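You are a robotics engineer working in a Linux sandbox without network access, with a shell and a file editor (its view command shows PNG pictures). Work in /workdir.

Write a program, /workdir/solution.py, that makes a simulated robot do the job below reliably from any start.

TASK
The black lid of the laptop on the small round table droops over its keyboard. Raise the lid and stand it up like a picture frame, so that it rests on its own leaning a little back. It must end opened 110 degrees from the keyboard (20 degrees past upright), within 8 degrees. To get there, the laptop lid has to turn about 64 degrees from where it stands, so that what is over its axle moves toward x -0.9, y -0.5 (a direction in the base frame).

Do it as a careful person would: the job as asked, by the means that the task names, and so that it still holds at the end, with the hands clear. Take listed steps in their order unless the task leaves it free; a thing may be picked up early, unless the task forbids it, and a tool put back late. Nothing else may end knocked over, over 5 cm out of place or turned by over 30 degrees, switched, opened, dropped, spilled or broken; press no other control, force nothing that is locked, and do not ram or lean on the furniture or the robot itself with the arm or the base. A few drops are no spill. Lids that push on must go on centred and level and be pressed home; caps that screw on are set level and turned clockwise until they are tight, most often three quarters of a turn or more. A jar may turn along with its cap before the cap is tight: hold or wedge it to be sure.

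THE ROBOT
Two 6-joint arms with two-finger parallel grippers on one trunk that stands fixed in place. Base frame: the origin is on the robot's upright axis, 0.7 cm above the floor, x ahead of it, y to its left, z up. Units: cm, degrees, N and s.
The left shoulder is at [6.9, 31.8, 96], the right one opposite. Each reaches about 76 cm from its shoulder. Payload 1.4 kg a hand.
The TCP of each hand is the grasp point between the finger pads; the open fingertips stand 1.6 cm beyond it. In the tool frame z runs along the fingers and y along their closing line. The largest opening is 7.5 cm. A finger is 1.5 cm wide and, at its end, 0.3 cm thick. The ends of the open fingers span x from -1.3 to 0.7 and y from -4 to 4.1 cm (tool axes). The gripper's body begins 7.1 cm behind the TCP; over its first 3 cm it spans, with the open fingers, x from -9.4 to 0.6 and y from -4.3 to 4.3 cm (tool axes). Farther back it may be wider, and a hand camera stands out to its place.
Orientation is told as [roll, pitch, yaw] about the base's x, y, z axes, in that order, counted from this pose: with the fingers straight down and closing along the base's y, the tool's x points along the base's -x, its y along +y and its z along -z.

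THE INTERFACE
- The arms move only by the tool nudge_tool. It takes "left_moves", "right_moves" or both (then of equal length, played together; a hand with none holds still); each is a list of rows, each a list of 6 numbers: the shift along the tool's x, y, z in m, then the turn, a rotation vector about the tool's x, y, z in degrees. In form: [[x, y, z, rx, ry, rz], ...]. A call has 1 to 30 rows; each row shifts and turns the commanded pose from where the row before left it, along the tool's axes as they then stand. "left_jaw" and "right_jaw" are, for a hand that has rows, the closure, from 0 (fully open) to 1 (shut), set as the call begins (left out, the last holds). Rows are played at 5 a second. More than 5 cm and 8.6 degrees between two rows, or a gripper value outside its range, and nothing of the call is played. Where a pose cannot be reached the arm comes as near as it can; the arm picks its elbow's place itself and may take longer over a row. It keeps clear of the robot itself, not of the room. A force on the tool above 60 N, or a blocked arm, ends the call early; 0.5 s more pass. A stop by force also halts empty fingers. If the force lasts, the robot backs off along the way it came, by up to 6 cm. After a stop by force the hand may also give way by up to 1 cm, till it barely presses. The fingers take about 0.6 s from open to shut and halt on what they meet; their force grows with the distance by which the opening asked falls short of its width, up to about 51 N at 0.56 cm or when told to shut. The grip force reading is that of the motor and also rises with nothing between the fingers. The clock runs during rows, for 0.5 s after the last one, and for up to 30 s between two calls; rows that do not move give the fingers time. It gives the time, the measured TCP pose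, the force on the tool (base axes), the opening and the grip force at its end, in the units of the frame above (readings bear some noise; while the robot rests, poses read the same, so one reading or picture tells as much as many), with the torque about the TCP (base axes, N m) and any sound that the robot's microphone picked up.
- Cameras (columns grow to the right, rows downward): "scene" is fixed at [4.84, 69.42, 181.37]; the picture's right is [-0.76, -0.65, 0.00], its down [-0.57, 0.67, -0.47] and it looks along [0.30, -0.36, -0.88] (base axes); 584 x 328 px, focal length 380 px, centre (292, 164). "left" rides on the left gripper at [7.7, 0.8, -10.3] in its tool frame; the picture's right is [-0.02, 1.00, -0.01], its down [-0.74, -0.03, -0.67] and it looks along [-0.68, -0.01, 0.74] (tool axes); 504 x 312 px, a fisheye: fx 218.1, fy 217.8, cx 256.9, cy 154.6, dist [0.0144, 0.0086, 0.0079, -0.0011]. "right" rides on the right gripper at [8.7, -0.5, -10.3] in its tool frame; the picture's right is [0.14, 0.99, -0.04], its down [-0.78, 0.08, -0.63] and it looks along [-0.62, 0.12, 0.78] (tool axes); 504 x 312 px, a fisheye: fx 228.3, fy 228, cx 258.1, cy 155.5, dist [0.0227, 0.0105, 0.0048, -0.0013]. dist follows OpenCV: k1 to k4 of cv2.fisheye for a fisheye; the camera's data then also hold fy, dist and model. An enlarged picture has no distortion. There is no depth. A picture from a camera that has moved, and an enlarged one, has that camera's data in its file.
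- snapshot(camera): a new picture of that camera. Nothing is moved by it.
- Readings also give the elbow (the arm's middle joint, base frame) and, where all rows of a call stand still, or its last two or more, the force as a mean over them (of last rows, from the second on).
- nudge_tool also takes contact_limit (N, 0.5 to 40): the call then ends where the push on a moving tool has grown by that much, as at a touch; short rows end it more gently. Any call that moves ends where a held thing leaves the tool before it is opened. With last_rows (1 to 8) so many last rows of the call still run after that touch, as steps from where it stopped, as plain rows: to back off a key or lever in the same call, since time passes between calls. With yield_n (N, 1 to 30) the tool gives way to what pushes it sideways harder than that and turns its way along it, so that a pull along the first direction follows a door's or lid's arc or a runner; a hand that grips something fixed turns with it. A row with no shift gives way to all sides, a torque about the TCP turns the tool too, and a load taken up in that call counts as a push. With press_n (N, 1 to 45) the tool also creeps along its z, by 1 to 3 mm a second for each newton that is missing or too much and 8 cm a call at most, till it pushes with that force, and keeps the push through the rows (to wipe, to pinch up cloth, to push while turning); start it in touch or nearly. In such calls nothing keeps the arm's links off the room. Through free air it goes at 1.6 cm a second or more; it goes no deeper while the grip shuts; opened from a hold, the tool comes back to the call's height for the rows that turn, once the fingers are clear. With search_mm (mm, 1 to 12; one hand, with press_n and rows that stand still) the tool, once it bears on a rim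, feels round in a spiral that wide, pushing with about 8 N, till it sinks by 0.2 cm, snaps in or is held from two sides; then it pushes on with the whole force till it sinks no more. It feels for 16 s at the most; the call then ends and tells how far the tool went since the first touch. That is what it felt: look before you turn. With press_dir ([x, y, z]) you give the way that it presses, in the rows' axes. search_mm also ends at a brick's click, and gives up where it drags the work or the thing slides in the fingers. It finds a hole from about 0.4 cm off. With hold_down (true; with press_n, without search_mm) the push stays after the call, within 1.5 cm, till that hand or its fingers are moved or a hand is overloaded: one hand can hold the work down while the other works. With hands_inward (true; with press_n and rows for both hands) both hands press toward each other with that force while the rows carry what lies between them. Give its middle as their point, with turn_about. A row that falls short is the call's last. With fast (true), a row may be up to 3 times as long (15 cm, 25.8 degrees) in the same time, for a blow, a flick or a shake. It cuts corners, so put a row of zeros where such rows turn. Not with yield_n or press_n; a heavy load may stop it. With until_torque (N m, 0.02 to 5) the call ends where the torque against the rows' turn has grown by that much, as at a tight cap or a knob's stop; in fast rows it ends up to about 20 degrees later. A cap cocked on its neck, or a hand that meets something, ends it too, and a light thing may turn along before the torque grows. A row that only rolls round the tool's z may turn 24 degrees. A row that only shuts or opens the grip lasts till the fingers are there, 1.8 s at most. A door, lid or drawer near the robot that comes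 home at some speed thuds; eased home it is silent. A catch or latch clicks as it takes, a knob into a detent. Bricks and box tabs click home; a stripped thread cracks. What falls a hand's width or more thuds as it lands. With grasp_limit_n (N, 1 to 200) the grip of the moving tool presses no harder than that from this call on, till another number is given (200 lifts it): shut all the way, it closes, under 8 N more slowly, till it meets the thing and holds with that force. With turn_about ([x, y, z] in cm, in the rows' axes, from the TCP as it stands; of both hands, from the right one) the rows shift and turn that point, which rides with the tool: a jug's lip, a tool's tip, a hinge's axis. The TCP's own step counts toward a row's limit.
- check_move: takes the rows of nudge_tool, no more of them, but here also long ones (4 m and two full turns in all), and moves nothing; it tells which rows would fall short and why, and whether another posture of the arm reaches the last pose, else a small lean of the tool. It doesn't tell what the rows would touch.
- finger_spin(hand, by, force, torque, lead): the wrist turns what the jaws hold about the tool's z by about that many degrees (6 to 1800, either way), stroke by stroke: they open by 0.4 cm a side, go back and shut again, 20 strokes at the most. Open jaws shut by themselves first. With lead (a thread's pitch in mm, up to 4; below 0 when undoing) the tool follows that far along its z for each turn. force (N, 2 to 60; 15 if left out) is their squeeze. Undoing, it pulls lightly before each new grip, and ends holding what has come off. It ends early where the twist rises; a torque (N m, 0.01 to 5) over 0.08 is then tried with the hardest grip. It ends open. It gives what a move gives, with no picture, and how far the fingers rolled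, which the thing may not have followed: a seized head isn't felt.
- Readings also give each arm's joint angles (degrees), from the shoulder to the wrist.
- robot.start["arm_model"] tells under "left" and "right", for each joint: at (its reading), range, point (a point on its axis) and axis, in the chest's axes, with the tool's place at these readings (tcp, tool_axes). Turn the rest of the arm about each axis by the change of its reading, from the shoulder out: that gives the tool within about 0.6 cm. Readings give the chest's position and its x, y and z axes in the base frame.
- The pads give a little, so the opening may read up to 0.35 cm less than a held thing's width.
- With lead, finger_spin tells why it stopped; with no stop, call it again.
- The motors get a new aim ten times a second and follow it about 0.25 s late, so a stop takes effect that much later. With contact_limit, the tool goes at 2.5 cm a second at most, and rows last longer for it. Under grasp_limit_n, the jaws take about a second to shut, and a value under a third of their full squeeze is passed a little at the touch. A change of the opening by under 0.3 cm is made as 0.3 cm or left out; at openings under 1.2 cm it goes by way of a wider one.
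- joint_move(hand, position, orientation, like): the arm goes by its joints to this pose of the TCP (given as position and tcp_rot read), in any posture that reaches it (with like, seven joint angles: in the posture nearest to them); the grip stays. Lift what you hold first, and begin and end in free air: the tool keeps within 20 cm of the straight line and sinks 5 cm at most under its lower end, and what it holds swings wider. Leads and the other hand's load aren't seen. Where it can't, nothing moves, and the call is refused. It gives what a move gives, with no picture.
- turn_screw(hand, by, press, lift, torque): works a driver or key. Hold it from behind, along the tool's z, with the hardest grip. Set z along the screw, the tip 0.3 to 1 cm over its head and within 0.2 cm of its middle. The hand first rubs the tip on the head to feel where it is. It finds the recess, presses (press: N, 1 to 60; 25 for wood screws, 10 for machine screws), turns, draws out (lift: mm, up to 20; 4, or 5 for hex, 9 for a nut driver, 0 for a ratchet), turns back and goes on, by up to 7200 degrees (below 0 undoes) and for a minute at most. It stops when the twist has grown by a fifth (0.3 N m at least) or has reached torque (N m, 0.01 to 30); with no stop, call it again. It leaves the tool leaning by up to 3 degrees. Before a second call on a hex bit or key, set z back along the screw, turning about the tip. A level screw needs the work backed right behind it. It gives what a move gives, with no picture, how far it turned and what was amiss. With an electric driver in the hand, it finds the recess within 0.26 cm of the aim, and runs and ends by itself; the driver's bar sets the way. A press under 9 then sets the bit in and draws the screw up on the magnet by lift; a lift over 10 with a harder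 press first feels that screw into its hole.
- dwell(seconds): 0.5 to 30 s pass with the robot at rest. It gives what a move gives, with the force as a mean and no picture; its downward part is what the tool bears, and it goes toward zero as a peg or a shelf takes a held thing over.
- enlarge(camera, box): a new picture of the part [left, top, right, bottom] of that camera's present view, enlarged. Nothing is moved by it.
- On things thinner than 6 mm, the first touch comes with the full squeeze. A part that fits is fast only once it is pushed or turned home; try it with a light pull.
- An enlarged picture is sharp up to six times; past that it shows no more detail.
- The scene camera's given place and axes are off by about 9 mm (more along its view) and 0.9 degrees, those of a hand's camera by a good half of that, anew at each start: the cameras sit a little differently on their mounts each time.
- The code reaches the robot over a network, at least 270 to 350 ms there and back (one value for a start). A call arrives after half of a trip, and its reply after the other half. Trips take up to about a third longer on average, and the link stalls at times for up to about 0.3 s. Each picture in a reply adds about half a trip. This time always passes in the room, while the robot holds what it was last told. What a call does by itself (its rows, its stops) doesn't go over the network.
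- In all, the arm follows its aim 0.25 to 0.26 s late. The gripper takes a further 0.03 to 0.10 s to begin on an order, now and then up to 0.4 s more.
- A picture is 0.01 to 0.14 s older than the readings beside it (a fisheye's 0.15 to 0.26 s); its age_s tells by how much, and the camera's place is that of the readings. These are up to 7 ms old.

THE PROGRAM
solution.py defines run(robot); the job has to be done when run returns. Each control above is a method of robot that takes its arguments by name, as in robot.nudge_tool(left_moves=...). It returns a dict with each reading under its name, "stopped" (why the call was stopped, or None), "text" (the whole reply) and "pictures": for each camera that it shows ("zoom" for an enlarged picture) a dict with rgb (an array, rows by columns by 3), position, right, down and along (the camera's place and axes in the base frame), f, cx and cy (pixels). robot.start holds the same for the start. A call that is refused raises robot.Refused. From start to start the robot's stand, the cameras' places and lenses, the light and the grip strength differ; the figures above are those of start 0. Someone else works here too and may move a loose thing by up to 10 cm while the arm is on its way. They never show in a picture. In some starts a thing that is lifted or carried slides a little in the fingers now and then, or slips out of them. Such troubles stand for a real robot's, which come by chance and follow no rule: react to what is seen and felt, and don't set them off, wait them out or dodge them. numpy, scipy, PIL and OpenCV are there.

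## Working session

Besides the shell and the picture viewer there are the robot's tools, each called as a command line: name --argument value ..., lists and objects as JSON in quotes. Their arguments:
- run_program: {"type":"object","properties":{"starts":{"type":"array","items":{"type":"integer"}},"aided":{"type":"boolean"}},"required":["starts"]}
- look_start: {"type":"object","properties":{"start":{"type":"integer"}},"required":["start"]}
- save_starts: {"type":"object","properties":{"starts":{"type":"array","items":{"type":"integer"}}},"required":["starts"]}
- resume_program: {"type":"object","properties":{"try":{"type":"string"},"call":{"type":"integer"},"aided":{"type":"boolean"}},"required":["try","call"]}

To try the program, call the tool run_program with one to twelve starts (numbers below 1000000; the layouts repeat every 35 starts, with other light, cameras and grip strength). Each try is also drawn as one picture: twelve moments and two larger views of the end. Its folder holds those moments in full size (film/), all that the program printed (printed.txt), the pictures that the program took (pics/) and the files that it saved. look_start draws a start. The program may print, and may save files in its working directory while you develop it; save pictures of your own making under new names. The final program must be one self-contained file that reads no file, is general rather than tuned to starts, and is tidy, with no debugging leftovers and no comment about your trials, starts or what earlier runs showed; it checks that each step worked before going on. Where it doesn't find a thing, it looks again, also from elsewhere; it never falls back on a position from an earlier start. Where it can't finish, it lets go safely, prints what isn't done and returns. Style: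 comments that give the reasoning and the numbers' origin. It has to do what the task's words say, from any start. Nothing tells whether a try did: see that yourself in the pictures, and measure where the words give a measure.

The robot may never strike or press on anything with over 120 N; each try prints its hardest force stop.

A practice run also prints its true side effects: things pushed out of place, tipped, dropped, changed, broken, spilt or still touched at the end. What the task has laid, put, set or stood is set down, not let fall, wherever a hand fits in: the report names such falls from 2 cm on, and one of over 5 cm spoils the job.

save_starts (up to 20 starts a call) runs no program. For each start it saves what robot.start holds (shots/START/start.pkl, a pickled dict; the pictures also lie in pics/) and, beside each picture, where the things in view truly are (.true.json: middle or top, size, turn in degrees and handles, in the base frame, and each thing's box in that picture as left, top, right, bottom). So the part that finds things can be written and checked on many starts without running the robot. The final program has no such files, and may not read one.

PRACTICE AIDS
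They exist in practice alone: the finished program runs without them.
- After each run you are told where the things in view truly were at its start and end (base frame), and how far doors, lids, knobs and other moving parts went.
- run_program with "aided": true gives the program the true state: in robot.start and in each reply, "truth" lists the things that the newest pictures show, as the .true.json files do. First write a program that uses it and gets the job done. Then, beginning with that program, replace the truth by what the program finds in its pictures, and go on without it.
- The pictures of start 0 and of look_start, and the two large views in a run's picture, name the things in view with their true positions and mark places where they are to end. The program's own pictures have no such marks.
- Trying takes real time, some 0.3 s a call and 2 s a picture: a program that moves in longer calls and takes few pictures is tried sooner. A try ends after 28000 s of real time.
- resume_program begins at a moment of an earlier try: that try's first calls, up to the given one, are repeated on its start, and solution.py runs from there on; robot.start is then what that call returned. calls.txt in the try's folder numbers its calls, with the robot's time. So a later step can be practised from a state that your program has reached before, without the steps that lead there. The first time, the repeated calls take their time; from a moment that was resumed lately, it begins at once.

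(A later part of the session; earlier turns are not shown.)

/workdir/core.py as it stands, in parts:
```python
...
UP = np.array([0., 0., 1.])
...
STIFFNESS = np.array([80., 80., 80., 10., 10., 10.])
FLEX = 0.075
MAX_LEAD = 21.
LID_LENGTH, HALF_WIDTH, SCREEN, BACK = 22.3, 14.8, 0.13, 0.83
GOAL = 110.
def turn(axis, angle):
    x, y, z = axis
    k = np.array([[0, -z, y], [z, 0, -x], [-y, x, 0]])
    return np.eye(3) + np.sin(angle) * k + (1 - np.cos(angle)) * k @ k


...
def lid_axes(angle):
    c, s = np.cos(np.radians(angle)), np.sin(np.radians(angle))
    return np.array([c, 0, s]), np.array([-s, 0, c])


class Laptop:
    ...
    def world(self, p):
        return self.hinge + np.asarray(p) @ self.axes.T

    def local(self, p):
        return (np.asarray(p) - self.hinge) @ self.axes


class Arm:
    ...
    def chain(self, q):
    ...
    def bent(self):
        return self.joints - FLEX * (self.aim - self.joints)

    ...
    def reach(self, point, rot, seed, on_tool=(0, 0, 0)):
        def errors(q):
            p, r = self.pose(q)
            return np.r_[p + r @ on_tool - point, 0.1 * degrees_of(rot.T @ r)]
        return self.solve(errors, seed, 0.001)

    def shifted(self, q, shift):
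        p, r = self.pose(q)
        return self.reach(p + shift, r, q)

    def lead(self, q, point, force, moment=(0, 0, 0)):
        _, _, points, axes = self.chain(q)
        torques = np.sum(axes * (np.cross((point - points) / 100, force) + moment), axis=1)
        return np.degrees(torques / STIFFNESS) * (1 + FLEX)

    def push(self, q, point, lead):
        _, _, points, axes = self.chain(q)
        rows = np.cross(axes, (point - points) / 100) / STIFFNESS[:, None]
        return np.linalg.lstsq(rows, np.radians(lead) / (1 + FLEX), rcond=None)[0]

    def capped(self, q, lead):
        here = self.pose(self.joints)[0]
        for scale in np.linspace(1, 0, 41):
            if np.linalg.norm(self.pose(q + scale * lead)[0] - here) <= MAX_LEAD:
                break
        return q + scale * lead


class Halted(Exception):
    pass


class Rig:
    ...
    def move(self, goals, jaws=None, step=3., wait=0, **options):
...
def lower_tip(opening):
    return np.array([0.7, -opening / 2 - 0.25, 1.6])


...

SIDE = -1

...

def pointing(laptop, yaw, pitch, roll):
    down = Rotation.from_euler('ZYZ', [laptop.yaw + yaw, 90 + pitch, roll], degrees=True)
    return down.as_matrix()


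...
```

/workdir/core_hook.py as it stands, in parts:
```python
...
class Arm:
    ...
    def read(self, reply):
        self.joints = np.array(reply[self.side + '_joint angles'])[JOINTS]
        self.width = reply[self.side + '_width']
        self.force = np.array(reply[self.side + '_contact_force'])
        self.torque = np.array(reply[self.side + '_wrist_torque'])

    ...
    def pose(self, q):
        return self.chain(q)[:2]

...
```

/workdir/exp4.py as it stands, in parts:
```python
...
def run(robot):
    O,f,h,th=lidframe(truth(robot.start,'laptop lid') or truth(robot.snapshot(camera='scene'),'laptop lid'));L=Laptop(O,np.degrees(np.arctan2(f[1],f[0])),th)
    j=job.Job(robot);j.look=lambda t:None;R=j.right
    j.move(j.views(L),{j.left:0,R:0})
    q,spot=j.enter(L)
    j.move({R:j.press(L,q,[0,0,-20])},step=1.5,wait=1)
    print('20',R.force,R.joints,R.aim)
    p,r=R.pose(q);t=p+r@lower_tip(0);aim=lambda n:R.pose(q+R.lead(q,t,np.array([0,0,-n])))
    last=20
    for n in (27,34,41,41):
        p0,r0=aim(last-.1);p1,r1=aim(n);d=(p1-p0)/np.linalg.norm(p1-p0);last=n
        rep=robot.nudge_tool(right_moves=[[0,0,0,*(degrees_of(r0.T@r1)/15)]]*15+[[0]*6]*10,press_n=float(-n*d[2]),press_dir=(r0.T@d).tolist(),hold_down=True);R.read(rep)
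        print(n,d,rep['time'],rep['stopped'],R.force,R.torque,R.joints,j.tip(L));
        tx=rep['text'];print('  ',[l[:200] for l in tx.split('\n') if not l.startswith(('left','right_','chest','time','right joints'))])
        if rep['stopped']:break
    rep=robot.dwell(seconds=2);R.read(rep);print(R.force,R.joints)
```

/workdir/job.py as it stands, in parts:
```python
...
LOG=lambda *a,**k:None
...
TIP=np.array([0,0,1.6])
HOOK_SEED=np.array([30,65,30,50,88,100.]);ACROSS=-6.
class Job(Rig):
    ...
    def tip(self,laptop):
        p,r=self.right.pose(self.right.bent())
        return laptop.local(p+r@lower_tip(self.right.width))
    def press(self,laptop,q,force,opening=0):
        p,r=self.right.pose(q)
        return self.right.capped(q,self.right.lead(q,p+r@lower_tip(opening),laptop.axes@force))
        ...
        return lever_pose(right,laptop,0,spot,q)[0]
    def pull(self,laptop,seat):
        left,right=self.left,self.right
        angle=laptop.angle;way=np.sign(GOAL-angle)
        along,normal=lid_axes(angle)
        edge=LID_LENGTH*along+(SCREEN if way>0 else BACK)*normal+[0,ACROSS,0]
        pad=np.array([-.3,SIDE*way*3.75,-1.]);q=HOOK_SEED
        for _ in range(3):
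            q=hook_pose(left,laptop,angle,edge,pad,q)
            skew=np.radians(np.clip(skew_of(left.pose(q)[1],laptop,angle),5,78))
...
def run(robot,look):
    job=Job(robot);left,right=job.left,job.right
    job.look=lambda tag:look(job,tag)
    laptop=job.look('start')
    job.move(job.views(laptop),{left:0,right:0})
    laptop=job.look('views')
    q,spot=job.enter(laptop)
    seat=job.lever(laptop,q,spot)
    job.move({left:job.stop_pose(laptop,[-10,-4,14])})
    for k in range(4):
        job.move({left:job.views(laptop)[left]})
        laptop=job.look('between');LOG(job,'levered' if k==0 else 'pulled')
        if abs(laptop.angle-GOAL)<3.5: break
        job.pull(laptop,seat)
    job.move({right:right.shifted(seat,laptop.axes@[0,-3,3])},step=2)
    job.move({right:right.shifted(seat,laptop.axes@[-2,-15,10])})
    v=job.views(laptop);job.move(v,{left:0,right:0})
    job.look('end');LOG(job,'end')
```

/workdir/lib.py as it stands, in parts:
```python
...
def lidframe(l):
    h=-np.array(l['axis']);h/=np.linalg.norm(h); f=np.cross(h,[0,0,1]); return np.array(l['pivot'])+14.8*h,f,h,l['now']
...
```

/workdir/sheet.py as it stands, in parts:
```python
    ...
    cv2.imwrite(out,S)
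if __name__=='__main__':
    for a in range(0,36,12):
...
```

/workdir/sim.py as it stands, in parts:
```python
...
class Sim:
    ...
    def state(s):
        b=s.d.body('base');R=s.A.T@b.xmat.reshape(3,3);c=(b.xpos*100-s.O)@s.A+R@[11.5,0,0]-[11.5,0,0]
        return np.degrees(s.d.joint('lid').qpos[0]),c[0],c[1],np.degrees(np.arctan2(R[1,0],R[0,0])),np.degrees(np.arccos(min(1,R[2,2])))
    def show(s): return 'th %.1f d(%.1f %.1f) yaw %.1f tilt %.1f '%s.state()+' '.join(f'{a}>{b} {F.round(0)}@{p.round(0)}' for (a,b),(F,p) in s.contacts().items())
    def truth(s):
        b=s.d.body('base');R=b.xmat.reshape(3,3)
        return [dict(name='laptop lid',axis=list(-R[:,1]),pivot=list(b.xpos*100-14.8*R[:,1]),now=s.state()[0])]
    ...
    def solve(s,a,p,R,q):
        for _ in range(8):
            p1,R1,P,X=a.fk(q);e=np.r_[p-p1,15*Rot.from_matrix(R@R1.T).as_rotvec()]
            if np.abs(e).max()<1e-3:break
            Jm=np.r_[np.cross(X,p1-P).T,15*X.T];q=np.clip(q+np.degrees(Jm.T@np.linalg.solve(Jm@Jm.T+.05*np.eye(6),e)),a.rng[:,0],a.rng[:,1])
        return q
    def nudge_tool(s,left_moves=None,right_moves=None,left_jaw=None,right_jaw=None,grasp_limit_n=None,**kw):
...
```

run_program --starts '[16]' --aided true

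```text
start 16: the program ran to its end; ended at 28 s after 12 calls; force stops 0; side effects: laptop is still touched; picture: runs/025_start16/film.png
truly, at the start (base frame, cm): laptop lid middle [63.4, -2.0, 84.5], turned to 61.0 degrees (shut 0.0, open 130.0); parts carton middle [55.9, 29.8, 78.0], turned 131.0 degrees; parts box lid middle [58.1, 19.6, 77.7], turned 104.0 degrees; small parts box middle [58.1, 19.6, 75.4], turned 104.0 degrees; small screwdriver middle [38.1, 11.0, 73.7], turned -33.0 degrees; small screwdriver middle [38.0, -2.8, 73.7], turned 144.0 degrees; adapter lead middle [65.8, -23.9, 73.3]; water bottle middle [75.8, 18.2, 86.6], turned 66.0 degrees; bottle cap middle [75.8, 18.2, 101.5], turned 66.0 degrees; usb cable middle [76.7, -14.4, 73.7]; laptop middle [69.8, -2.9, 73.8], turned 171.0 degrees
truly, at the end (base frame, cm): laptop lid middle [63.4, -2.0, 84.5], turned to 60.9 degrees (shut 0.0, open 130.0); laptop cable plug middle [64.9, -17.8, 73.8], turned 171.0 degrees; usb cable middle [76.7, -14.4, 73.7]; adapter lead middle [65.8, -23.9, 73.3]; laptop middle [69.8, -2.9, 73.8], turned 171.0 degrees; small screwdriver middle [38.0, -2.8, 73.7], turned 144.0 degrees; laptop power key middle [63.7, 10.4, 74.6], slid to -0.0 (shut 0.0, open 0.1); small screwdriver middle [38.1, 11.0, 73.7], turned -33.0 degrees; small parts box middle [58.1, 19.6, 75.4], turned 104.0 degrees; parts box lid middle [58.1, 19.6, 77.7], turned 104.0 degrees; water bottle middle [75.8, 18.2, 86.6], turned 66.0 degrees; parts carton middle [55.9, 29.8, 78.0], turned 131.0 degrees; bottle cap middle [75.8, 18.2, 101.5], turned 66.0 degrees
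truly, parts that move: laptop lid turns from 0 (shut) to 130 (open) degrees: 61 at the start, 60.9 to 61 on the way, 60.9 at the end; laptop power key slides from 0 (shut) to 1 (open) mm: -0 at the start, -0 to -0 on the way, -0 at the end
20 [ 1.5 -0.9 20.5] [ 0.1 93.7 25.3 10.3 44.5 39. ] [  0.6 103.2  29.7  23.6  55.9  34. ]
27 [-0.7 -0.1 -0.7] 21.3 None [ 2.5 -0.8 21.6] [ 0.3 -0.1  0. ] [ 0.2 99.9 10.6 22.3 44.5 38.9] [ 13.3 -11.4   0.1]
   ['right hand out of reach, approached as far as the arm can: row 9 (row 9: the arm is stretched; short by 0.0 cm and 0.0 degrees)']
34 [-0.8 -0.1 -0.6] 22.6 None [ 2.1 -0.6 22.6] [ 0.4 -0.1  0. ] [ 0.2 98.9 12.6 21.5 44.8 38.9] [ 13.3 -11.4   0. ]
   ['right hand out of reach, approached as far as the arm can: row 2 (row 2: the arm is stretched; short by 0.0 cm and 1.0 degrees)']
41 [-0.9 -0.2 -0.4] 23.7 None [ 1.3 -0.7 22.7] [ 0.4 -0.1  0. ] [ 0.2 99.3 11.7 22.1 44.8 38.7] [ 13.3 -11.5   0. ]
   ['right hand out of reach, approached as far as the arm can: row 1 (row 1: the arm is stretched; short by 0.0 cm and 0.0 degrees)']
41 [-0.9 -0.2 -0.3] 25.2 None [ 2.   0.  21.5] [ 0.4 -0.1 -0. ] [ 0.2 99.1 12.  21.9 44.8 38.7] [ 13.3 -11.4   0.1]
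   ['right hand out of reach, approached as far as the arm can: row 3 (row 3: the arm is stretched; short by 0.0 cm and 0.0 degrees)']
[ 1.8 -1.1 22.7] [ 0.2 99.1 12.  21.9 44.8 38.7]
```

```bash
cd /workdir && python - <<'EOF'
s=open('exp4.py').read()
a=s.index('    for n in (27');b=s.index('        print(n,d')
s=s[:a]+'''    r0=R.pose(R.aim)[1]
    for n in (24,30,36,42):
        d=np.array([-.62,-.15,-.77]);d/=np.linalg.norm(d)
        rep=robot.nudge_tool(right_moves=[[0]*6]*25,press_n=n,press_dir=(r0.T@d).tolist(),hold_down=True);R.read(rep)
'''+s[b:]
open('exp4.py','w').write(s)
EOF
cp exp4.py solution.py
```

```text
(no output)
```

run_program --starts '[16]' --aided true

```text
start 16: the program ran to its end; ended at 28 s after 9 calls; force stops 0; side effects: laptop is still touched; picture: runs/026_start16/film.png
truly, at the start (base frame, cm): laptop lid middle [63.4, -2.0, 84.5], turned to 61.0 degrees (shut 0.0, open 130.0); parts carton middle [55.9, 29.8, 78.0], turned 131.0 degrees; parts box lid middle [58.1, 19.6, 77.7], turned 104.0 degrees; small parts box middle [58.1, 19.6, 75.4], turned 104.0 degrees; small screwdriver middle [38.1, 11.0, 73.7], turned -33.0 degrees; small screwdriver middle [38.0, -2.8, 73.7], turned 144.0 degrees; adapter lead middle [65.8, -23.9, 73.3]; water bottle middle [75.8, 18.2, 86.6], turned 66.0 degrees; bottle cap middle [75.8, 18.2, 101.5], turned 66.0 degrees; usb cable middle [76.7, -14.4, 73.7]; laptop middle [69.8, -2.9, 73.8], turned 171.0 degrees
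truly, at the end (base frame, cm): laptop lid middle [63.4, -2.0, 84.5], turned to 60.9 degrees (shut 0.0, open 130.0); laptop cable plug middle [64.9, -17.9, 73.8], turned 171.0 degrees; usb cable middle [76.7, -14.4, 73.7]; adapter lead middle [65.8, -23.9, 73.3]; laptop middle [69.8, -2.9, 73.8], turned 171.0 degrees; small screwdriver middle [38.0, -2.8, 73.7], turned 144.0 degrees; small screwdriver middle [38.1, 11.0, 73.7], turned -33.0 degrees; small parts box middle [58.1, 19.6, 75.4], turned 104.0 degrees; parts box lid middle [58.1, 19.6, 77.7], turned 104.0 degrees; water bottle middle [75.8, 18.2, 86.6], turned 66.0 degrees; parts carton middle [55.9, 29.8, 78.0], turned 131.0 degrees; bottle cap middle [75.8, 18.2, 101.5], turned 66.0 degrees
truly, parts that move: laptop lid turns from 0 (shut) to 130 (open) degrees: 61 at the start, 60.9 to 61 on the way, 60.9 at the end
20 [-1.5 -1.6 19.8] [ 0.1 93.8 25.1 10.2 44.5 38.9] [  0.6 103.2  29.7  23.6  55.9  34. ]
24 [-0.6 -0.2 -0.8] 25.0 stopped in row 25 (right hand): the arm was blocked (hand on something outside); the commanded pose is now the measured one [-7.5 -1.3  7.4] [-0.2  0.4  0.3] [ -0.4  89.5  40.4 -11.8  42.8  41.9] [ 14.5 -11.5   0.3]
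   ['stops so far: 1', 'stopped in row 25 (right hand): the arm was blocked (hand on something outside); the commanded pose is now the measured one']
[-0.9 -0.8  1.9] [ -0.4  89.4  39.9 -11.1  43.1  41.8]
```

```bash
cd /workdir && python - <<'EOF'
s=open('core.py').read()
a=s.index('    def push(self');b=s.index('    def capped')
s=s[:a]+'''    def push(self, point, axis):
        q = self.bent()
        _, _, points, axes = self.chain(q)
        rows = np.c_[np.cross(axes, (point - points) / 100), axes @ axis] / STIFFNESS[:, None]
        *force, moment = np.linalg.lstsq(rows, np.radians(self.aim - q) / (1 + FLEX), rcond=None)[0]
        return np.array(force), moment

    def share(self, q, lead):
        here = self.pose(self.joints)[0]
        for scale in np.linspace(1, 0, 41):
            if np.linalg.norm(self.pose(q + scale * lead)[0] - here) <= MAX_LEAD:
                break
        return scale

    def capped(self, q, lead):
        return q + self.share(q, lead) * lead


'''+s[s.index('class Halted'):]
a=s.index('SIDE = -1');b=s.index('def pointing')
s=s[:a]+'''DEPTH = 4.5
P = dict(lever=.35, cone=15, extra=3, across=-5., j4=66, margin=3)


def skew_of(rot, laptop, angle):
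    along, normal = lid_axes(angle)
    pad = rot[:, 1] @ laptop.axes
    return np.degrees(np.arctan2(-pad @ along, pad @ normal))


def bite(skew):
    skew = np.radians(np.clip(skew, 5, 76))
    depth = min(DEPTH, 7.5 / np.tan(skew) - .7 / np.sin(skew))
    opening = depth * np.tan(skew) + .7 / np.cos(skew)
    return np.array([-.3, -opening / 2, 1.6 - depth]), opening, np.hypot(depth, opening)


def hook_pose(arm, laptop, angle, across, seed):
    along, normal = lid_axes(angle)
    edge = LID_LENGTH * along + SCREEN * normal + [0, across, 0]

    def errors(q):
        p, r = arm.pose(q)
        skew = skew_of(r, laptop, angle)
        off = laptop.local(p + r @ bite(skew)[0]) - edge
        return np.r_[[10, 2, 10] * off, 30 * r[:, 1] @ laptop.axes[:, 1],
                     .05 * (skew - 15), 3 * r[:, 2] @ laptop.axes[:, 1], .5 * max(0, q[3] - P['j4'])]
    q = arm.solve(errors, seed)
    return q, skew_of(arm.pose(q)[1], laptop, angle)


'''+s[b:]
open('core.py','w').write(s)

s=open('job.py').read()
a=s.index('    def pull');b=s.index('def run')
s=s[:a]+'''    def right_stop(self,laptop,p):
        return self.right.reach(laptop.world(p),pointing(laptop,25,35,-90),np.array([0,60,90,-30,80,85.]),TIP)
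    def tilted(self,laptop,seat,tilt,shift=(0,0,0)):
        p,r=self.right.pose(seat);rot=turn(laptop.axes[:,1],-np.radians(tilt))
        return self.right.reach(laptop.hinge+rot@(p+laptop.axes@shift-laptop.hinge),rot@r,seat)
    def pull(self,laptop,seat,tip_first):
        left,right=self.left,self.right;across=P['across'];hinge_axis=-laptop.axes[:,1]
        angle=laptop.angle;way=np.sign(GOAL-angle)
        q,skew=hook_pose(left,laptop,angle,across,HOOK_SEED)
        r=left.pose(q)[1];side=-r[:,1]*max(0,2-(7.5-bite(skew)[1])/2)
        self.move({left:left.shifted(q,side-8*r[:,2]+2*UP)},{left:7.5})
        self.look('hook')
        ways=([-4,-14,11],[-2,-10,4.5],[-.5,-4,3],[0,0,1.7])
        p0,r0=right.pose(seat);spot=laptop.local(p0+r0@lower_tip(0))
        if tip_first:
            for d in ways[2::-1]: self.move({right:self.tilted(laptop,seat,0,d)})
            for p in ([-8,-22,10],[-4,across,3],[-2.5,across,0],[-2.5,across,-2.5]): self.move({right:self.right_stop(laptop,p)})
            stop=self.right_stop(laptop,[0,across,-1.4])
            back=lambda H:stop+right.lead(stop,laptop.world([0,across,-1.4]),laptop.axes@[max(2,H-4),0,-4])
        self.move({left:left.shifted(q,side-3*r[:,2])},step=2)
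        self.move({left:left.shifted(q,side+.5*r[:,2]),right:back(0) if tip_first else self.press(laptop,seat,[2,0,-26])},step=1.5)
        def touch():
            p,r=left.pose(left.bent());return p+r@bite(skew)[0]
        def angle_of(point):
            f,_,z=laptop.local(point);return np.degrees(np.arctan2(z,f))
        LOG(self,'straddle',skew=skew,est=angle_of(touch()))
        self.move({left:q+left.lead(q,touch(),4*way*r[:,1])},{left:bite(skew)[1]},step=1.5,wait=1)
        bias=angle-angle_of(touch()) if angle>90 else 0
        torque=stuck=tilt=0;down=0 if tip_first else 28;held=max(80,laptop.angle+12)
        for k in range(45):
            if down==0 and angle>held-1:
                tilt=angle-laptop.angle
                for p in ([-3,across,0],[-6,across-4,4],[-10,-22,8]): self.move({right:self.right_stop(laptop,p)})
                for d in ways: self.move({right:self.tilted(laptop,seat,tilt,d)},step=2)
                self.move({right:self.press(laptop,self.tilted(laptop,seat,tilt/2),[0,0,-4])},step=1.5,wait=1);down=4
                LOG(self,'tilted',tilt=tilt,est=angle_of(touch()))
            if down: tilt=max(0,np.degrees(np.arcsin(np.clip((self.tip(laptop)[2]-spot[2])/spot[0],-1,1))))
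            target=angle+np.clip(GOAL+1.5*way-angle,-4.5,4.5)
            if 0<down<28:
                down+=4;target=held
                if tilt>3: torque+=.5
            q,skew=hook_pose(left,laptop,target-bias,across,q);pad,opening,span=bite(skew)
            along,normal=lid_axes(target)
            force=torque/P['lever'];couple=torque-force*LID_LENGTH/100
            inward=min(25,(abs(force+100*couple/span)+4)*np.tan(np.radians(max(skew-P['cone'],0)))+P['extra']*np.clip(skew/30,0,1))
            if way<0: force,couple,inward=torque/.18,0,3
            push=force*normal-inward*along
            if down:
                seated=self.tilted(laptop,seat,tilt);u,n=lid_axes(tilt)
                hold=self.press(laptop,seated,np.clip(-.45*push[0]+2*way,-.25*down,.25*down)*u-down*n)
            else: hold=back(-push[0])
            p,r=left.pose(q);lead=left.lead(q,p+r@pad,laptop.axes@push,couple*hinge_axis);share=left.share(q,lead)
            self.move({left:q+share*lead,right:hold},{left:opening},step=1.5,wait=1)
            before,angle=angle,angle_of(touch())+bias
            radius=np.hypot(*laptop.local(touch())[::2])
            f,m=left.push(touch(),hinge_axis);last=torque
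            torque=way*np.clip(way*(f@laptop.axes@lid_axes(angle)[1]*radius/100+m),0,6.5)
            LOG(self,'pull',share=share*100,j4=left.aim[3],skew=skew,I=inward,H=-push[0],T=torque*10,est=angle,r=radius*10,tilt=tilt)
            stuck=stuck+1 if way*(angle-before)<.5 and way*(torque-last)<.15 and down in(0,28) else 0
            if way*(GOAL-angle)<.5 or stuck>=2 or radius<LID_LENGTH-3.5: break
        q=left.bent();r=left.pose(q)[1];side=-r[:,1]*max(0,2-(7.5-opening)/2)
        self.move({left:q,right:self.press(laptop,seat,[0,0,-15]) if down else back(0)},step=2)
        self.move({left:left.shifted(q,side-2*r[:,2])},{left:7.5},step=2)
        self.move({left:left.shifted(q,side-8*r[:,2]+2*UP),right:self.press(laptop,seat,[0,0,-2]) if down else back(0)},step=2);LOG(self,'off')
'''+s[b:]
s=s.replace("job.pull(laptop,seat)","job.pull(laptop,seat,P.get('tip',0) and laptop.angle<75)")
open('job.py','w').write(s)
EOF
cat > try1.py <<'EOF'
import re,sys,job,core
from sim import *
def one(n,verbose=False,noise=0,P={},**kw):
    core.P.update(P)
    s=Sim(n,**kw);rng=np.random.default_rng(n+kw.get('seed',0));e=rng.normal(size=5)*noise;rec={}
    def look(j,tag):
        O,f,h,th=lidframe(s.truth()[0]);return core.Laptop(O+e[:3]*[.5,.5,.4],np.degrees(np.arctan2(f[1],f[0]))+e[3],th+1.5*e[4])
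    def log(j,tag,**k):
        rec.setdefault(tag,s.state())
        if verbose and re.match(verbose,tag):print(tag,' '.join('%s %.0f'%x for x in k.items()),'w%.1f %.1f|'%(j.left.width,j.right.width),re.sub(r'\S*>table \[.*?\]@\[.*?\]|left|ight|\.(?=[ \]])'+('' if P.get('at') else r'|@\[.*?\]'),'',s.show()).replace('  ',' ').replace('  ',' ').replace('[ ','['))
    job.LOG=log
    try: job.run(s,look);msg=''
    except core.Halted as x: msg=str(x)
    bad={k:round(v) for k,v in s.hits.items() if k[1] not in('lid','base','table') or not k[0][-2:] in('f0','f1','te')}
    return f"{n} tau {kw['tau']} lev {rec.get('levered',[0])[0]:.0f} p1 {rec.get('pulled',[0])[0]:.0f} "+'th %.1f d(%.1f %.1f) yaw %.1f tilt %.1f'%s.state()+f' maxtilt {s.maxtilt:.0f} lead {s.maxlead:.0f} t {s.d.time:.0f} {bad} {msg}'
if __name__=='__main__':
    A=sys.argv+['{}']*3
    print(one(int(A[1]),A[3],tau=float(A[2]),P=eval(A[4]),**dict(dict(err=0),**eval(A[5]))))
EOF
python try1.py 3 3.6 'pull|strad|tilted|off' 'dict(tip=0)' 'dict(pad=.4)'; python try1.py 12 4.5 'pull|strad|tilted|off' 'dict(tip=1)' 'dict(pad=.4)'
```

```text
straddle skew 56 est 69 w7.5 -0.0| th 67.8 d(-0.2 0.0) yaw -0.6 tilt 0.0 f0>lid [4 -0 -2] rf1>base [2 0 -24]
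pull share 100 j4 64 skew 50 I 6 H 2 T 4 est 71 r 230 tilt 0 w6.4 -0.1| th 68.2 d(-0.2 0.0) yaw -0.5 tilt 0.0 f1>lid [-5 2 -5] rf1>base [3 -1 -27]
pull share 100 j4 68 skew 45 I 7 H 3 T 9 est 72 r 234 tilt 0 w5.5 -0.1| th 68.2 d(-0.2 0.0) yaw -0.5 tilt 0.0 f1>lid [-7 2 -5] rf1>base [3 -1 -27]
pull share 100 j4 71 skew 43 I 9 H 4 T 13 est 73 r 235 tilt 0 w5.2 -0.1| th 68.3 d(-0.2 0.0) yaw -0.5 tilt 0.0 f1>lid [-9 2 -6] rf1>base [4 -1 -27]
pull share 100 j4 73 skew 42 I 10 H 6 T 16 est 73 r 235 tilt 0 w5.1 -0.1| th 68.3 d(-0.2 0.0) yaw -0.5 tilt 0.0 f0>lid [2 -0 -1] f1>lid [-12 2 -6] rf1>base [4 -1 -27]
pull share 100 j4 74 skew 42 I 12 H 7 T 18 est 73 r 235 tilt 0 w5.1 -0.1| th 68.4 d(-0.2 0.0) yaw -0.5 tilt 0.0 f0>lid [4 0 -1] f1>lid [-16 2 -6] rf1>base [5 -1 -27]
pull share 100 j4 75 skew 42 I 12 H 8 T 19 est 73 r 235 tilt 0 w5.0 -0.1| th 68.4 d(-0.2 0.0) yaw -0.5 tilt 0.0 f0>lid [4 -0 -2] f1>lid [-16 3 -7] rf1>base [5 -1 -27]
pull share 100 j4 76 skew 42 I 13 H 8 T 20 est 73 r 235 tilt 0 w5.0 -0.1| th 68.5 d(-0.2 0.0) yaw -0.5 tilt 0.0 f0>lid [4 0 -2] f1>lid [-16 2 -7] rf1>base [5 -1 -27]
off  w7.5 -0.0| th 68.5 d(-0.2 0.0) yaw -0.5 tilt 0.0 rf1>base [0 -0 -2]
pulled  w7.5 -0.0| th 68.5 d(-0.2 0.0) yaw -0.5 tilt 0.0 rf1>base [0 -0 -2]
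straddle skew 55 est 69 w7.5 -0.0| th 68.5 d(-0.2 0.0) yaw -0.5 tilt 0.0 f0>lid [4 -0 -2] rf1>base [2 -1 -25]
pull share 100 j4 65 skew 48 I 6 H 2 T 4 est 72 r 229 tilt 0 w6.2 -0.1| th 69.2 d(-0.2 0.0) yaw -0.5 tilt 0.0 f1>lid [-4 2 -5] rf1>base [3 -1 -27]
pull share 100 j4 68 skew 44 I 7 H 3 T 7 est 73 r 234 tilt 0 w5.3 -0.1| th 69.2 d(-0.2 0.0) yaw -0.5 tilt 0.0 f1>lid [-7 2 -5] rf1>base [3 -1 -27]
pull share 100 j4 70 skew 41 I 8 H 4 T 9 est 74 r 235 tilt 0 w4.9 -0.1| th 69.2 d(-0.2 0.0) yaw -0.5 tilt 0.0 f1>lid [-8 2 -5] rf1>base [3 -1 -27]
pull share 100 j4 71 skew 41 I 9 H 4 T 11 est 74 r 235 tilt 0 w4.9 -0.1| th 69.3 d(-0.2 0.0) yaw -0.5 tilt 0.0 f0>lid [2 0 -1] f1>lid [-11 2 -5] rf1>base [3 -1 -27]
pull share 100 j4 72 skew 40 I 9 H 5 T 13 est 74 r 235 tilt 0 w4.8 -0.1| th 69.3 d(-0.2 0.0) yaw -0.5 tilt 0.0 f0>lid [4 0 -1] f1>lid [-14 2 -5] rf1>base [4 -1 -27]
pull share 100 j4 73 skew 40 I 10 H 6 T 13 est 74 r 235 tilt 0 w4.8 -0.1| th 69.4 d(-0.2 0.0) yaw -0.5 tilt 0.0 f0>lid [4 0 -2] f1>lid [-15 2 -5] rf1>base [4 -1 -27]
off  w7.5 -0.0| th 69.4 d(-0.2 0.0) yaw -0.5 tilt 0.0 rf1>base [0 -0 -2]
pulled  w7.5 -0.0| th 69.4 d(-0.2 0.0) yaw -0.5 tilt 0.0 rf1>base [0 -0 -2]
straddle skew 54 est 70 w7.5 -0.0| th 69.4 d(-0.2 0.0) yaw -0.5 tilt 0.0 f0>lid [4 -0 -1] rf1>base [2 -1 -25]
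pull share 100 j4 65 skew 47 I 6 H 2 T 5 est 72 r 230 tilt 0 w5.9 -0.1| th 69.6 d(-0.2 0.0) yaw -0.5 tilt 0.0 f1>lid [-5 2 -4] rf1>base [2 -1 -27]
pull share 100 j4 69 skew 43 I 7 H 3 T 8 est 74 r 234 tilt 0 w5.1 -0.1| th 69.7 d(-0.2 0.0) yaw -0.5 tilt 0.0 f1>lid [-7 2 -5] rf1>base [3 -1 -27]
pull share 100 j4 71 skew 41 I 8 H 4 T 10 est 74 r 235 tilt 0 w4.8 -0.1| th 69.7 d(-0.2 0.0) yaw -0.5 tilt 0.0 f0>lid [1 0 -0] f1>lid [-9 2 -5] rf1>base [3 -1 -27]
pull share 100 j4 72 skew 40 I 9 H 5 T 12 est 74 r 235 tilt 0 w4.8 -0.1| th 69.7 d(-0.2 0.0) yaw -0.5 tilt 0.0 f0>lid [2 0 -1] f1>lid [-12 2 -5] rf1>base [3 -1 -27]
pull share 100 j4 73 skew 40 I 10 H 5 T 13 est 74 r 235 tilt 0 w4.8 -0.1| th 69.8 d(-0.2 0.0) yaw -0.5 tilt 0.0 f0>lid [4 0 -1] f1>lid [-15 2 -5] rf1>base [4 -1 -27]
pull share 100 j4 73 skew 40 I 10 H 6 T 14 est 74 r 235 tilt 0 w4.8 -0.1| th 69.9 d(-0.2 0.0) yaw -0.5 tilt 0.0 f0>lid [5 0 -2] f1>lid [-16 2 -5] rf1>base [4 -1 -27]
off  w7.5 -0.0| th 69.9 d(-0.2 0.0) yaw -0.5 tilt 0.0 rf1>base [0 -0 -2]
pulled  w7.5 -0.0| th 69.9 d(-0.2 0.0) yaw -0.5 tilt 0.0 rf1>base [0 -0 -2]
straddle skew 53 est 70 w7.5 -0.0| th 69.9 d(-0.2 0.0) yaw -0.5 tilt 0.0 f0>lid [3 -0 -1] rf1>base [2 -1 -25]
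pull share 100 j4 65 skew 46 I 5 H 1 T 5 est 73 r 230 tilt 0 w5.8 -0.1| th 70.1 d(-0.2 0.0) yaw -0.5 tilt 0.0 f1>lid [-5 2 -4] rf1>base [2 -1 -27]
pull share 100 j4 69 skew 42 I 7 H 3 T 7 est 74 r 234 tilt 0 w5.0 -0.1| th 70.1 d(-0.2 0.0) yaw -0.5 tilt 0.0 f1>lid [-7 2 -5] rf1>base [3 -1 -27]
pull share 100 j4 71 skew 40 I 8 H 3 T 10 est 74 r 235 tilt 0 w4.7 -0.1| th 70.1 d(-0.2 0.0) yaw -0.5 tilt 0.0 f0>lid [1 0 -0] f1>lid [-10 2 -5] rf1>base [3 -1 -27]
pull share 100 j4 72 skew 39 I 8 H 4 T 12 est 75 r 235 tilt 0 w4.7 -0.1| th 70.2 d(-0.2 0.0) yaw -0.5 tilt 0.0 f0>lid [3 0 -1] f1>lid [-12 2 -5] rf1>base [3 -1 -27]
pull share 100 j4 73 skew 39 I 9 H 5 T 13 est 75 r 235 tilt 0 w4.7 -0.1| th 70.2 d(-0.2 0.0) yaw -0.5 tilt 0.0 f0>lid [4 0 -1] f1>lid [-14 2 -5] rf1>base [4 -1 -27]
pull share 100 j4 73 skew 39 I 10 H 5 T 13 est 75 r 235 tilt 0 w4.7 -0.1| th 70.3 d(-0.2 0.0) yaw -0.5 tilt 0.0 f0>lid [5 0 -2] f1>lid [-16 2 -5] rf1>base [4 -1 -27]
off  w7.5 -0.0| th 70.3 d(-0.2 0.0) yaw -0.5 tilt 0.0 rf1>base [0 -0 -2]
3 tau 3.6 lev 68 p1 69 th 70.3 d(-0.2 0.0) yaw -0.5 tilt 0.0 maxtilt 3 lead 21 t 159 {} 
straddle skew 74 est 62 w7.5 -0.0| th 62.1 d(1.0 0.7) yaw 3.3 tilt 0.0 rf0>lid [3 1 -1]
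pull share 100 j4 53 skew 67 I 8 H 3 T 10 est 65 r 237 tilt 0 w7.5 -0.0| th 62.1 d(1.0 0.7) yaw 3.3 tilt 0.0 f1>lid [-8 2 -7] rf0>lid [4 1 -1]
pull share 100 j4 63 skew 62 I 15 H 8 T 14 est 68 r 239 tilt 0 w7.5 -0.0| th 62.1 d(0.7 0.9) yaw 4.2 tilt 0.0 f1>lid [-11 2 -12] rf0>lid [6 1 -2]
pull share 100 j4 65 skew 59 I 16 H 9 T 16 est 69 r 241 tilt 0 w7.5 -0.0| th 62.1 d(0.5 1.0) yaw 5.1 tilt 0.0 f1>lid [-12 1 -12] rf0>lid [7 1 -3]
pull share 100 j4 66 skew 56 I 16 H 9 T 18 est 71 r 243 tilt 0 w7.5 -0.0| th 62.1 d(0.3 1.1) yaw 5.7 tilt 0.0 f1>lid [-12 1 -12] rf0>lid [7 0 -2]
pull share 100 j4 66 skew 54 I 17 H 9 T 20 est 71 r 244 tilt 0 w7.5 -0.0| th 62.1 d(0.2 1.2) yaw 6.3 tilt 0.0 f1>lid [-12 1 -12] rf0>lid [7 0 -2]
pull share 100 j4 68 skew 53 I 17 H 10 T 19 est 72 r 243 tilt 0 w7.2 -0.0| th 62.1 d(-0.1 1.4) yaw 7.3 tilt 0.0 f1>lid [-12 1 -13] rf0>lid [8 1 -3]
pull share 100 j4 67 skew 52 I 16 H 9 T 16 est 72 r 243 tilt 0 w7.0 -0.0| th 62.1 d(-0.3 1.5) yaw 8.0 tilt 0.0 f1>lid [-12 0 -12] rf0>lid [8 1 -3]
pull share 100 j4 65 skew 51 I 14 H 8 T 1 est 108 r 80 tilt 0 w6.8 -0.0| th 62.1 d(-0.3 1.5) yaw 8.2 tilt 0.0 rf0>lid [3 -0 -1]
off  w7.5 -0.0| th 62.1 d(-0.3 1.5) yaw 8.2 tilt 0.0 rf0>lid [2 0 -1]
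pulled  w7.5 -0.0| th 62.1 d(-0.3 1.5) yaw 8.2 tilt 0.0 rf0>lid [2 0 -1]
straddle skew 73 est 62 w7.5 -0.0| th 62.1 d(4.0 5.2) yaw 25.0 tilt 0.0 
pull share 100 j4 50 skew 66 I 8 H 3 T 0 est 67 r 125 tilt 0 w7.5 -0.0| th 62.1 d(4.0 5.2) yaw 25.0 tilt 0.0 
off  w7.5 -0.0| th 62.1 d(4.0 5.2) yaw 25.0 tilt 0.0 
pulled  w7.5 -0.0| th 62.1 d(4.0 5.2) yaw 25.0 tilt 0.0 
straddle skew 87 est 66 w7.5 -0.0| th 62.1 d(4.4 5.6) yaw 26.9 tilt 0.0 f0>lid [2 1 -1]
pull share 95 j4 29 skew 84 I 14 H 5 T 11 est 67 r 224 tilt 0 w7.5 -0.0| th 62.0 d(3.7 5.5) yaw 25.7 tilt 0.0 f0>lid [1 0 -0] f1>lid [-8 -1 -11]
pull share 57 j4 23 skew 80 I 25 H 11 T 0 est 106 r 43 tilt 0 w7.5 -0.0| th 61.9 d(2.9 5.2) yaw 24.5 tilt 0.0 rf0>lid [1 1 -1]
off  w7.5 0.0| th 61.9 d(2.9 5.2) yaw 24.5 tilt 0.0 
pulled  w7.5 0.0| th 61.9 d(2.9 5.2) yaw 24.5 tilt 0.0 
straddle skew 87 est 63 w7.5 0.0| th 61.9 d(3.9 6.3) yaw 28.8 tilt 0.0 f0>lid [0 0 -0]
pull share 95 j4 24 skew 84 I 13 H 5 T 0 est 69 r 44 tilt 0 w7.5 -0.0| th 61.7 d(3.9 6.3) yaw 28.9 tilt 0.0 f1>lid [0 0 -0]
off  w7.5 -0.0| th 61.7 d(3.9 6.3) yaw 28.9 tilt 0.0 
12 tau 4.5 lev 62 p1 62 th 61.7 d(4.1 6.5) yaw 29.8 tilt 0.0 maxtilt 5 lead 21 t 202 {} 
```

```bash
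cd /workdir && python - <<'EOF'
s=open('job.py').read()
a=s.index('        def touch()');b=s.index('        q=left.bent();r=')
s=s[:a]+'''        def felt():
            p,r=left.pose(left.bent());f,_,z=laptop.local(p+r@[0,left.width/2,1.6]);reach=np.hypot(f,z)
            return np.degrees(np.arctan2(z,f)-np.arcsin(BACK/reach)),reach
        LOG(self,'straddle',skew=skew,est=felt()[0])
        torque=stuck=tilt=bias=0;down=0 if tip_first else 28;held=max(80,laptop.angle+12)
        for k in range(60):
            if down==0 and angle>held-1:
                tilt=angle-laptop.angle
                for p in ([-3,across,0],[-6,across-4,4],[-10,-22,8]): self.move({right:self.right_stop(laptop,p)})
                for d in ways: self.move({right:self.tilted(laptop,seat,tilt,d)},step=2)
                self.move({right:self.press(laptop,self.tilted(laptop,seat,tilt/2),[0,0,-4])},step=1.5,wait=1);down=4
                LOG(self,'tilted',tilt=tilt,est=felt()[0])
            if down: tilt=max(0,np.degrees(np.arcsin(np.clip((self.tip(laptop)[2]-spot[2])/spot[0],-1,1))))
            wanted=np.clip(GOAL+way-angle,-4,4)*np.interp(skew,[35,60],[1,.6])
            target=angle+wanted*np.interp(skew,[35,55],[1,0])*(k>0)
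            if 0<down<28:
                down+=4;target=angle;wanted=np.clip(held-angle,-2,2)
                if tilt>3: torque+=.55
            q,skew=hook_pose(left,laptop,target-bias,across,q);pad,opening,span=bite(skew)
            along,normal=lid_axes(target)
            couple=.4+torque*(1-LID_LENGTH/100/P['lever']);force=(torque-couple)/LID_LENGTH*100
            inward=min(25,(force+100*couple/span)*np.tan(np.radians(max(skew-P['cone'],0)))+P['extra'])
            if way<0: force,couple,inward=torque/.18,0,0
            push=force*normal-inward*along
            if down:
                seated=self.tilted(laptop,seat,tilt);u,n=lid_axes(tilt)
                hold=self.press(laptop,seated,np.clip(-.45*push[0]+2*way,-.25*down,.25*down)*u-down*n)
            else: hold=back(-push[0])
            p,r=left.pose(q);lead=left.lead(q,p+r@pad,laptop.axes@push,couple*hinge_axis);share=left.share(q,lead)
            self.move({left:q+share*lead,right:hold},{left:opening},step=1.5,wait=1)
            before,(angle,reach)=angle,felt()
            if k==0 and before>90: bias=before-angle
            angle+=bias
            LOG(self,'pull',sh=share*100,j4=left.aim[3],skew=skew,I=inward,H=-push[0],T=torque*10,est=angle,slip=(reach+span-LID_LENGTH)*10,tilt=tilt)
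            if k: torque=np.clip(share*torque+np.clip(.17*(wanted-angle+before),-.5,.5),-6.5,6.5)
            stuck=stuck+1 if way*(angle-before)<.5 and (share<1 or abs(torque)==6.5) and down in(0,28) else 0
            if way*(GOAL-angle)<.5 or stuck>=3 or reach<10: break
'''+s[b:]
s=s.replace("for k in range(4):\n        job.move","for k in range(P.get('tries',2)):\n        job.move").replace("if abs(laptop.angle-GOAL)<3.5: break","if abs(laptop.angle-GOAL)<3.5 or k==P.get('tries',2)-1: break")
open('job.py','w').write(s)
EOF
python try1.py 3 3.6 'pull|strad|tilted|off' 'dict(tip=0)' 'dict(pad=.4)'; python try1.py 12 4.5 'pull|strad|tilted|off' 'dict(tip=1)' 'dict(pad=.4)'
```

```text
straddle skew 56 est 68 w7.5 -0.0| th 67.8 d(-0.2 0.0) yaw -0.6 tilt 0.0 f0>lid [4 -0 -2] rf1>base [2 0 -24]
pull sh 100 j4 58 skew 56 I 5 H 0 T 0 est 68 slip 1 tilt 0 w7.5 -0.1| th 67.8 d(-0.2 0.0) yaw -0.6 tilt 0.0 f0>lid [4 0 -2] f1>lid [-6 2 -3] rf1>base [2 -0 -28]
pull sh 100 j4 58 skew 55 I 5 H 0 T 0 est 68 slip 2 tilt 0 w7.5 -0.1| th 67.8 d(-0.2 0.0) yaw -0.6 tilt 0.0 f0>lid [4 0 -2] f1>lid [-6 2 -3] rf1>base [2 -1 -27]
pull sh 100 j4 61 skew 55 I 8 H 3 T 5 est 68 slip 2 tilt 0 w7.5 -0.1| th 67.8 d(-0.2 0.0) yaw -0.6 tilt 0.0 f0>lid [4 0 -2] f1>lid [-7 2 -5] rf1>base [3 -1 -27]
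pull sh 100 j4 64 skew 55 I 11 H 5 T 9 est 68 slip 2 tilt 0 w7.5 -0.1| th 67.8 d(-0.2 0.0) yaw -0.5 tilt 0.0 f0>lid [4 0 -1] f1>lid [-8 2 -7] rf1>base [4 -1 -27]
pull sh 100 j4 67 skew 55 I 14 H 7 T 14 est 68 slip 2 tilt 0 w7.5 -0.1| th 67.8 d(-0.2 0.0) yaw -0.5 tilt 0.0 f0>lid [4 0 -1] f1>lid [-9 2 -9] rf1>base [5 -1 -27]
pull sh 100 j4 70 skew 55 I 16 H 9 T 18 est 68 slip 2 tilt 0 w7.5 -0.1| th 67.8 d(-0.2 0.0) yaw -0.5 tilt 0.0 f0>lid [4 0 -1] f1>lid [-11 1 -11] rf1>base [6 -1 -27]
pull sh 100 j4 73 skew 55 I 19 H 12 T 23 est 68 slip 1 tilt 0 w7.5 -0.1| th 67.8 d(-0.2 0.0) yaw -0.5 tilt 0.0 f0>lid [4 0 -2] f1>lid [-13 1 -12] rf1>base [7 -1 -27]
pull sh 100 j4 76 skew 56 I 22 H 14 T 28 est 68 slip 1 tilt 0 w7.5 -0.1| th 67.8 d(-0.2 0.0) yaw -0.5 tilt 0.0 f0>lid [4 0 -2] f1>lid [-14 1 -14] rf1>base [6 -1 -27]
pull sh 100 j4 79 skew 56 I 25 H 16 T 32 est 68 slip 1 tilt 0 w7.5 -0.1| th 67.8 d(-0.2 0.0) yaw -0.4 tilt 0.0 f0>lid [5 0 -2] f1>lid [-16 1 -16] rf1>base [6 -1 -27]
pull sh 100 j4 79 skew 56 I 25 H 17 T 37 est 68 slip 1 tilt 0 w7.5 -0.1| th 67.8 d(-0.2 0.0) yaw -0.4 tilt 0.0 f0>lid [6 0 -2] f1>lid [-18 1 -16] rf1>base [6 -1 -27]
pull sh 100 j4 78 skew 56 I 25 H 19 T 41 est 68 slip 1 tilt 0 w7.6 -0.1| th 67.9 d(-0.2 0.0) yaw -0.4 tilt 0.0 f0>lid [6 0 -3] f1>lid [-19 0 -15] rf1>base [6 -1 -27]
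pull sh 100 j4 78 skew 56 I 25 H 20 T 46 est 68 slip 1 tilt 0 w7.6 -0.1| th 67.9 d(-0.2 0.0) yaw -0.4 tilt 0.0 f0>lid [7 0 -3] f1>lid [-20 0 -14] rf1>base [6 -1 -27]
pull sh 100 j4 78 skew 56 I 25 H 21 T 50 est 68 slip 1 tilt 0 w7.6 -0.1| th 67.9 d(-0.2 0.0) yaw -0.4 tilt 0.0 f0>lid [8 0 -3] f1>lid [-21 0 -13] rf1>base [6 -1 -27]
pull sh 100 j4 77 skew 55 I 25 H 22 T 55 est 68 slip 1 tilt 0 w7.6 -0.1| th 68.0 d(-0.2 0.0) yaw -0.4 tilt 0.0 f0>lid [8 0 -3] f1>lid [-22 -0 -13] rf1>base [6 -1 -27]
pull sh 100 j4 77 skew 55 I 25 H 23 T 60 est 68 slip 1 tilt 0 w7.6 -0.1| th 68.0 d(-0.2 0.0) yaw -0.4 tilt 0.0 f0>lid [9 0 -3] f1>lid [-23 -0 -12] rf1>base [6 -1 -27]
pull sh 100 j4 77 skew 55 I 25 H 25 T 64 est 68 slip 1 tilt 0 w7.6 -0.1| th 68.1 d(-0.2 0.0) yaw -0.4 tilt 0.0 f0>lid [9 0 -4] f1>lid [-24 -1 -12] rf1>base [6 -1 -27]
pull sh 100 j4 77 skew 55 I 25 H 25 T 65 est 68 slip 2 tilt 0 w7.6 -0.1| th 68.1 d(-0.2 0.0) yaw -0.4 tilt 0.0 f0>lid [9 0 -3] f1>lid [-23 -1 -12] rf1>base [6 -1 -27]
pull sh 100 j4 77 skew 55 I 25 H 25 T 65 est 68 slip 2 tilt 0 w7.6 -0.1| th 68.2 d(-0.1 0.0) yaw -0.4 tilt 0.0 f0>lid [8 0 -3] f1>lid [-23 -1 -12] rf1>base [6 -1 -27]
off  w7.5 -0.0| th 68.2 d(-0.2 0.0) yaw -0.4 tilt 0.0 rf1>base [0 -0 -2]
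pulled  w7.5 -0.0| th 68.2 d(-0.2 0.0) yaw -0.5 tilt 0.0 rf1>base [0 -0 -2]
3 tau 3.6 lev 68 p1 68 th 68.2 d(-0.2 0.0) yaw -0.5 tilt 0.0 maxtilt 3 lead 21 t 103 {} 
straddle skew 74 est 60 w7.5 -0.0| th 62.1 d(1.0 0.7) yaw 3.3 tilt 0.0 rf0>lid [3 1 -1]
pull sh 100 j4 48 skew 74 I 9 H 3 T 0 est 59 slip 11 tilt 0 w7.5 -0.0| th 62.1 d(1.0 0.7) yaw 3.3 tilt 0.0 f1>lid [-7 2 -7] rf0>lid [3 1 -1]
pull sh 100 j4 48 skew 79 I 10 H 4 T 0 est 59 slip 11 tilt 0 w7.5 -0.0| th 62.1 d(1.0 0.7) yaw 3.3 tilt 0.0 f1>lid [-3 -0 -9] rf0>lid [3 1 -1]
pull sh 98 j4 56 skew 79 I 17 H 8 T 4 est 59 slip 11 tilt 0 w7.5 -0.0| th 62.1 d(1.0 0.7) yaw 3.3 tilt 0.0 f1>lid [-6 -1 -14] rf0>lid [6 1 -1]
pull sh 72 j4 57 skew 79 I 23 H 12 T 8 est 59 slip 11 tilt 0 w7.5 -0.0| th 62.0 d(1.0 0.7) yaw 3.3 tilt 0.0 f1>lid [-7 -0 -14] rf0>lid [11 0 -2]
pull sh 68 j4 57 skew 79 I 25 H 14 T 10 est 59 slip 11 tilt 0 w7.5 -0.0| th 62.0 d(1.0 0.7) yaw 3.3 tilt 0.0 f1>lid [-7 -0 -14] rf0>lid [12 0 -2]
off  w7.5 -0.0| th 62.0 d(1.0 0.7) yaw 3.4 tilt 0.0 rf0>lid [3 1 -2]
pulled  w7.5 -0.0| th 62.0 d(1.0 0.7) yaw 3.4 tilt 0.0 rf0>lid [3 1 -2]
12 tau 4.5 lev 62 p1 62 th 62.0 d(6.0 5.1) yaw 23.2 tilt 0.0 maxtilt 5 lead 21 t 106 {} 
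```

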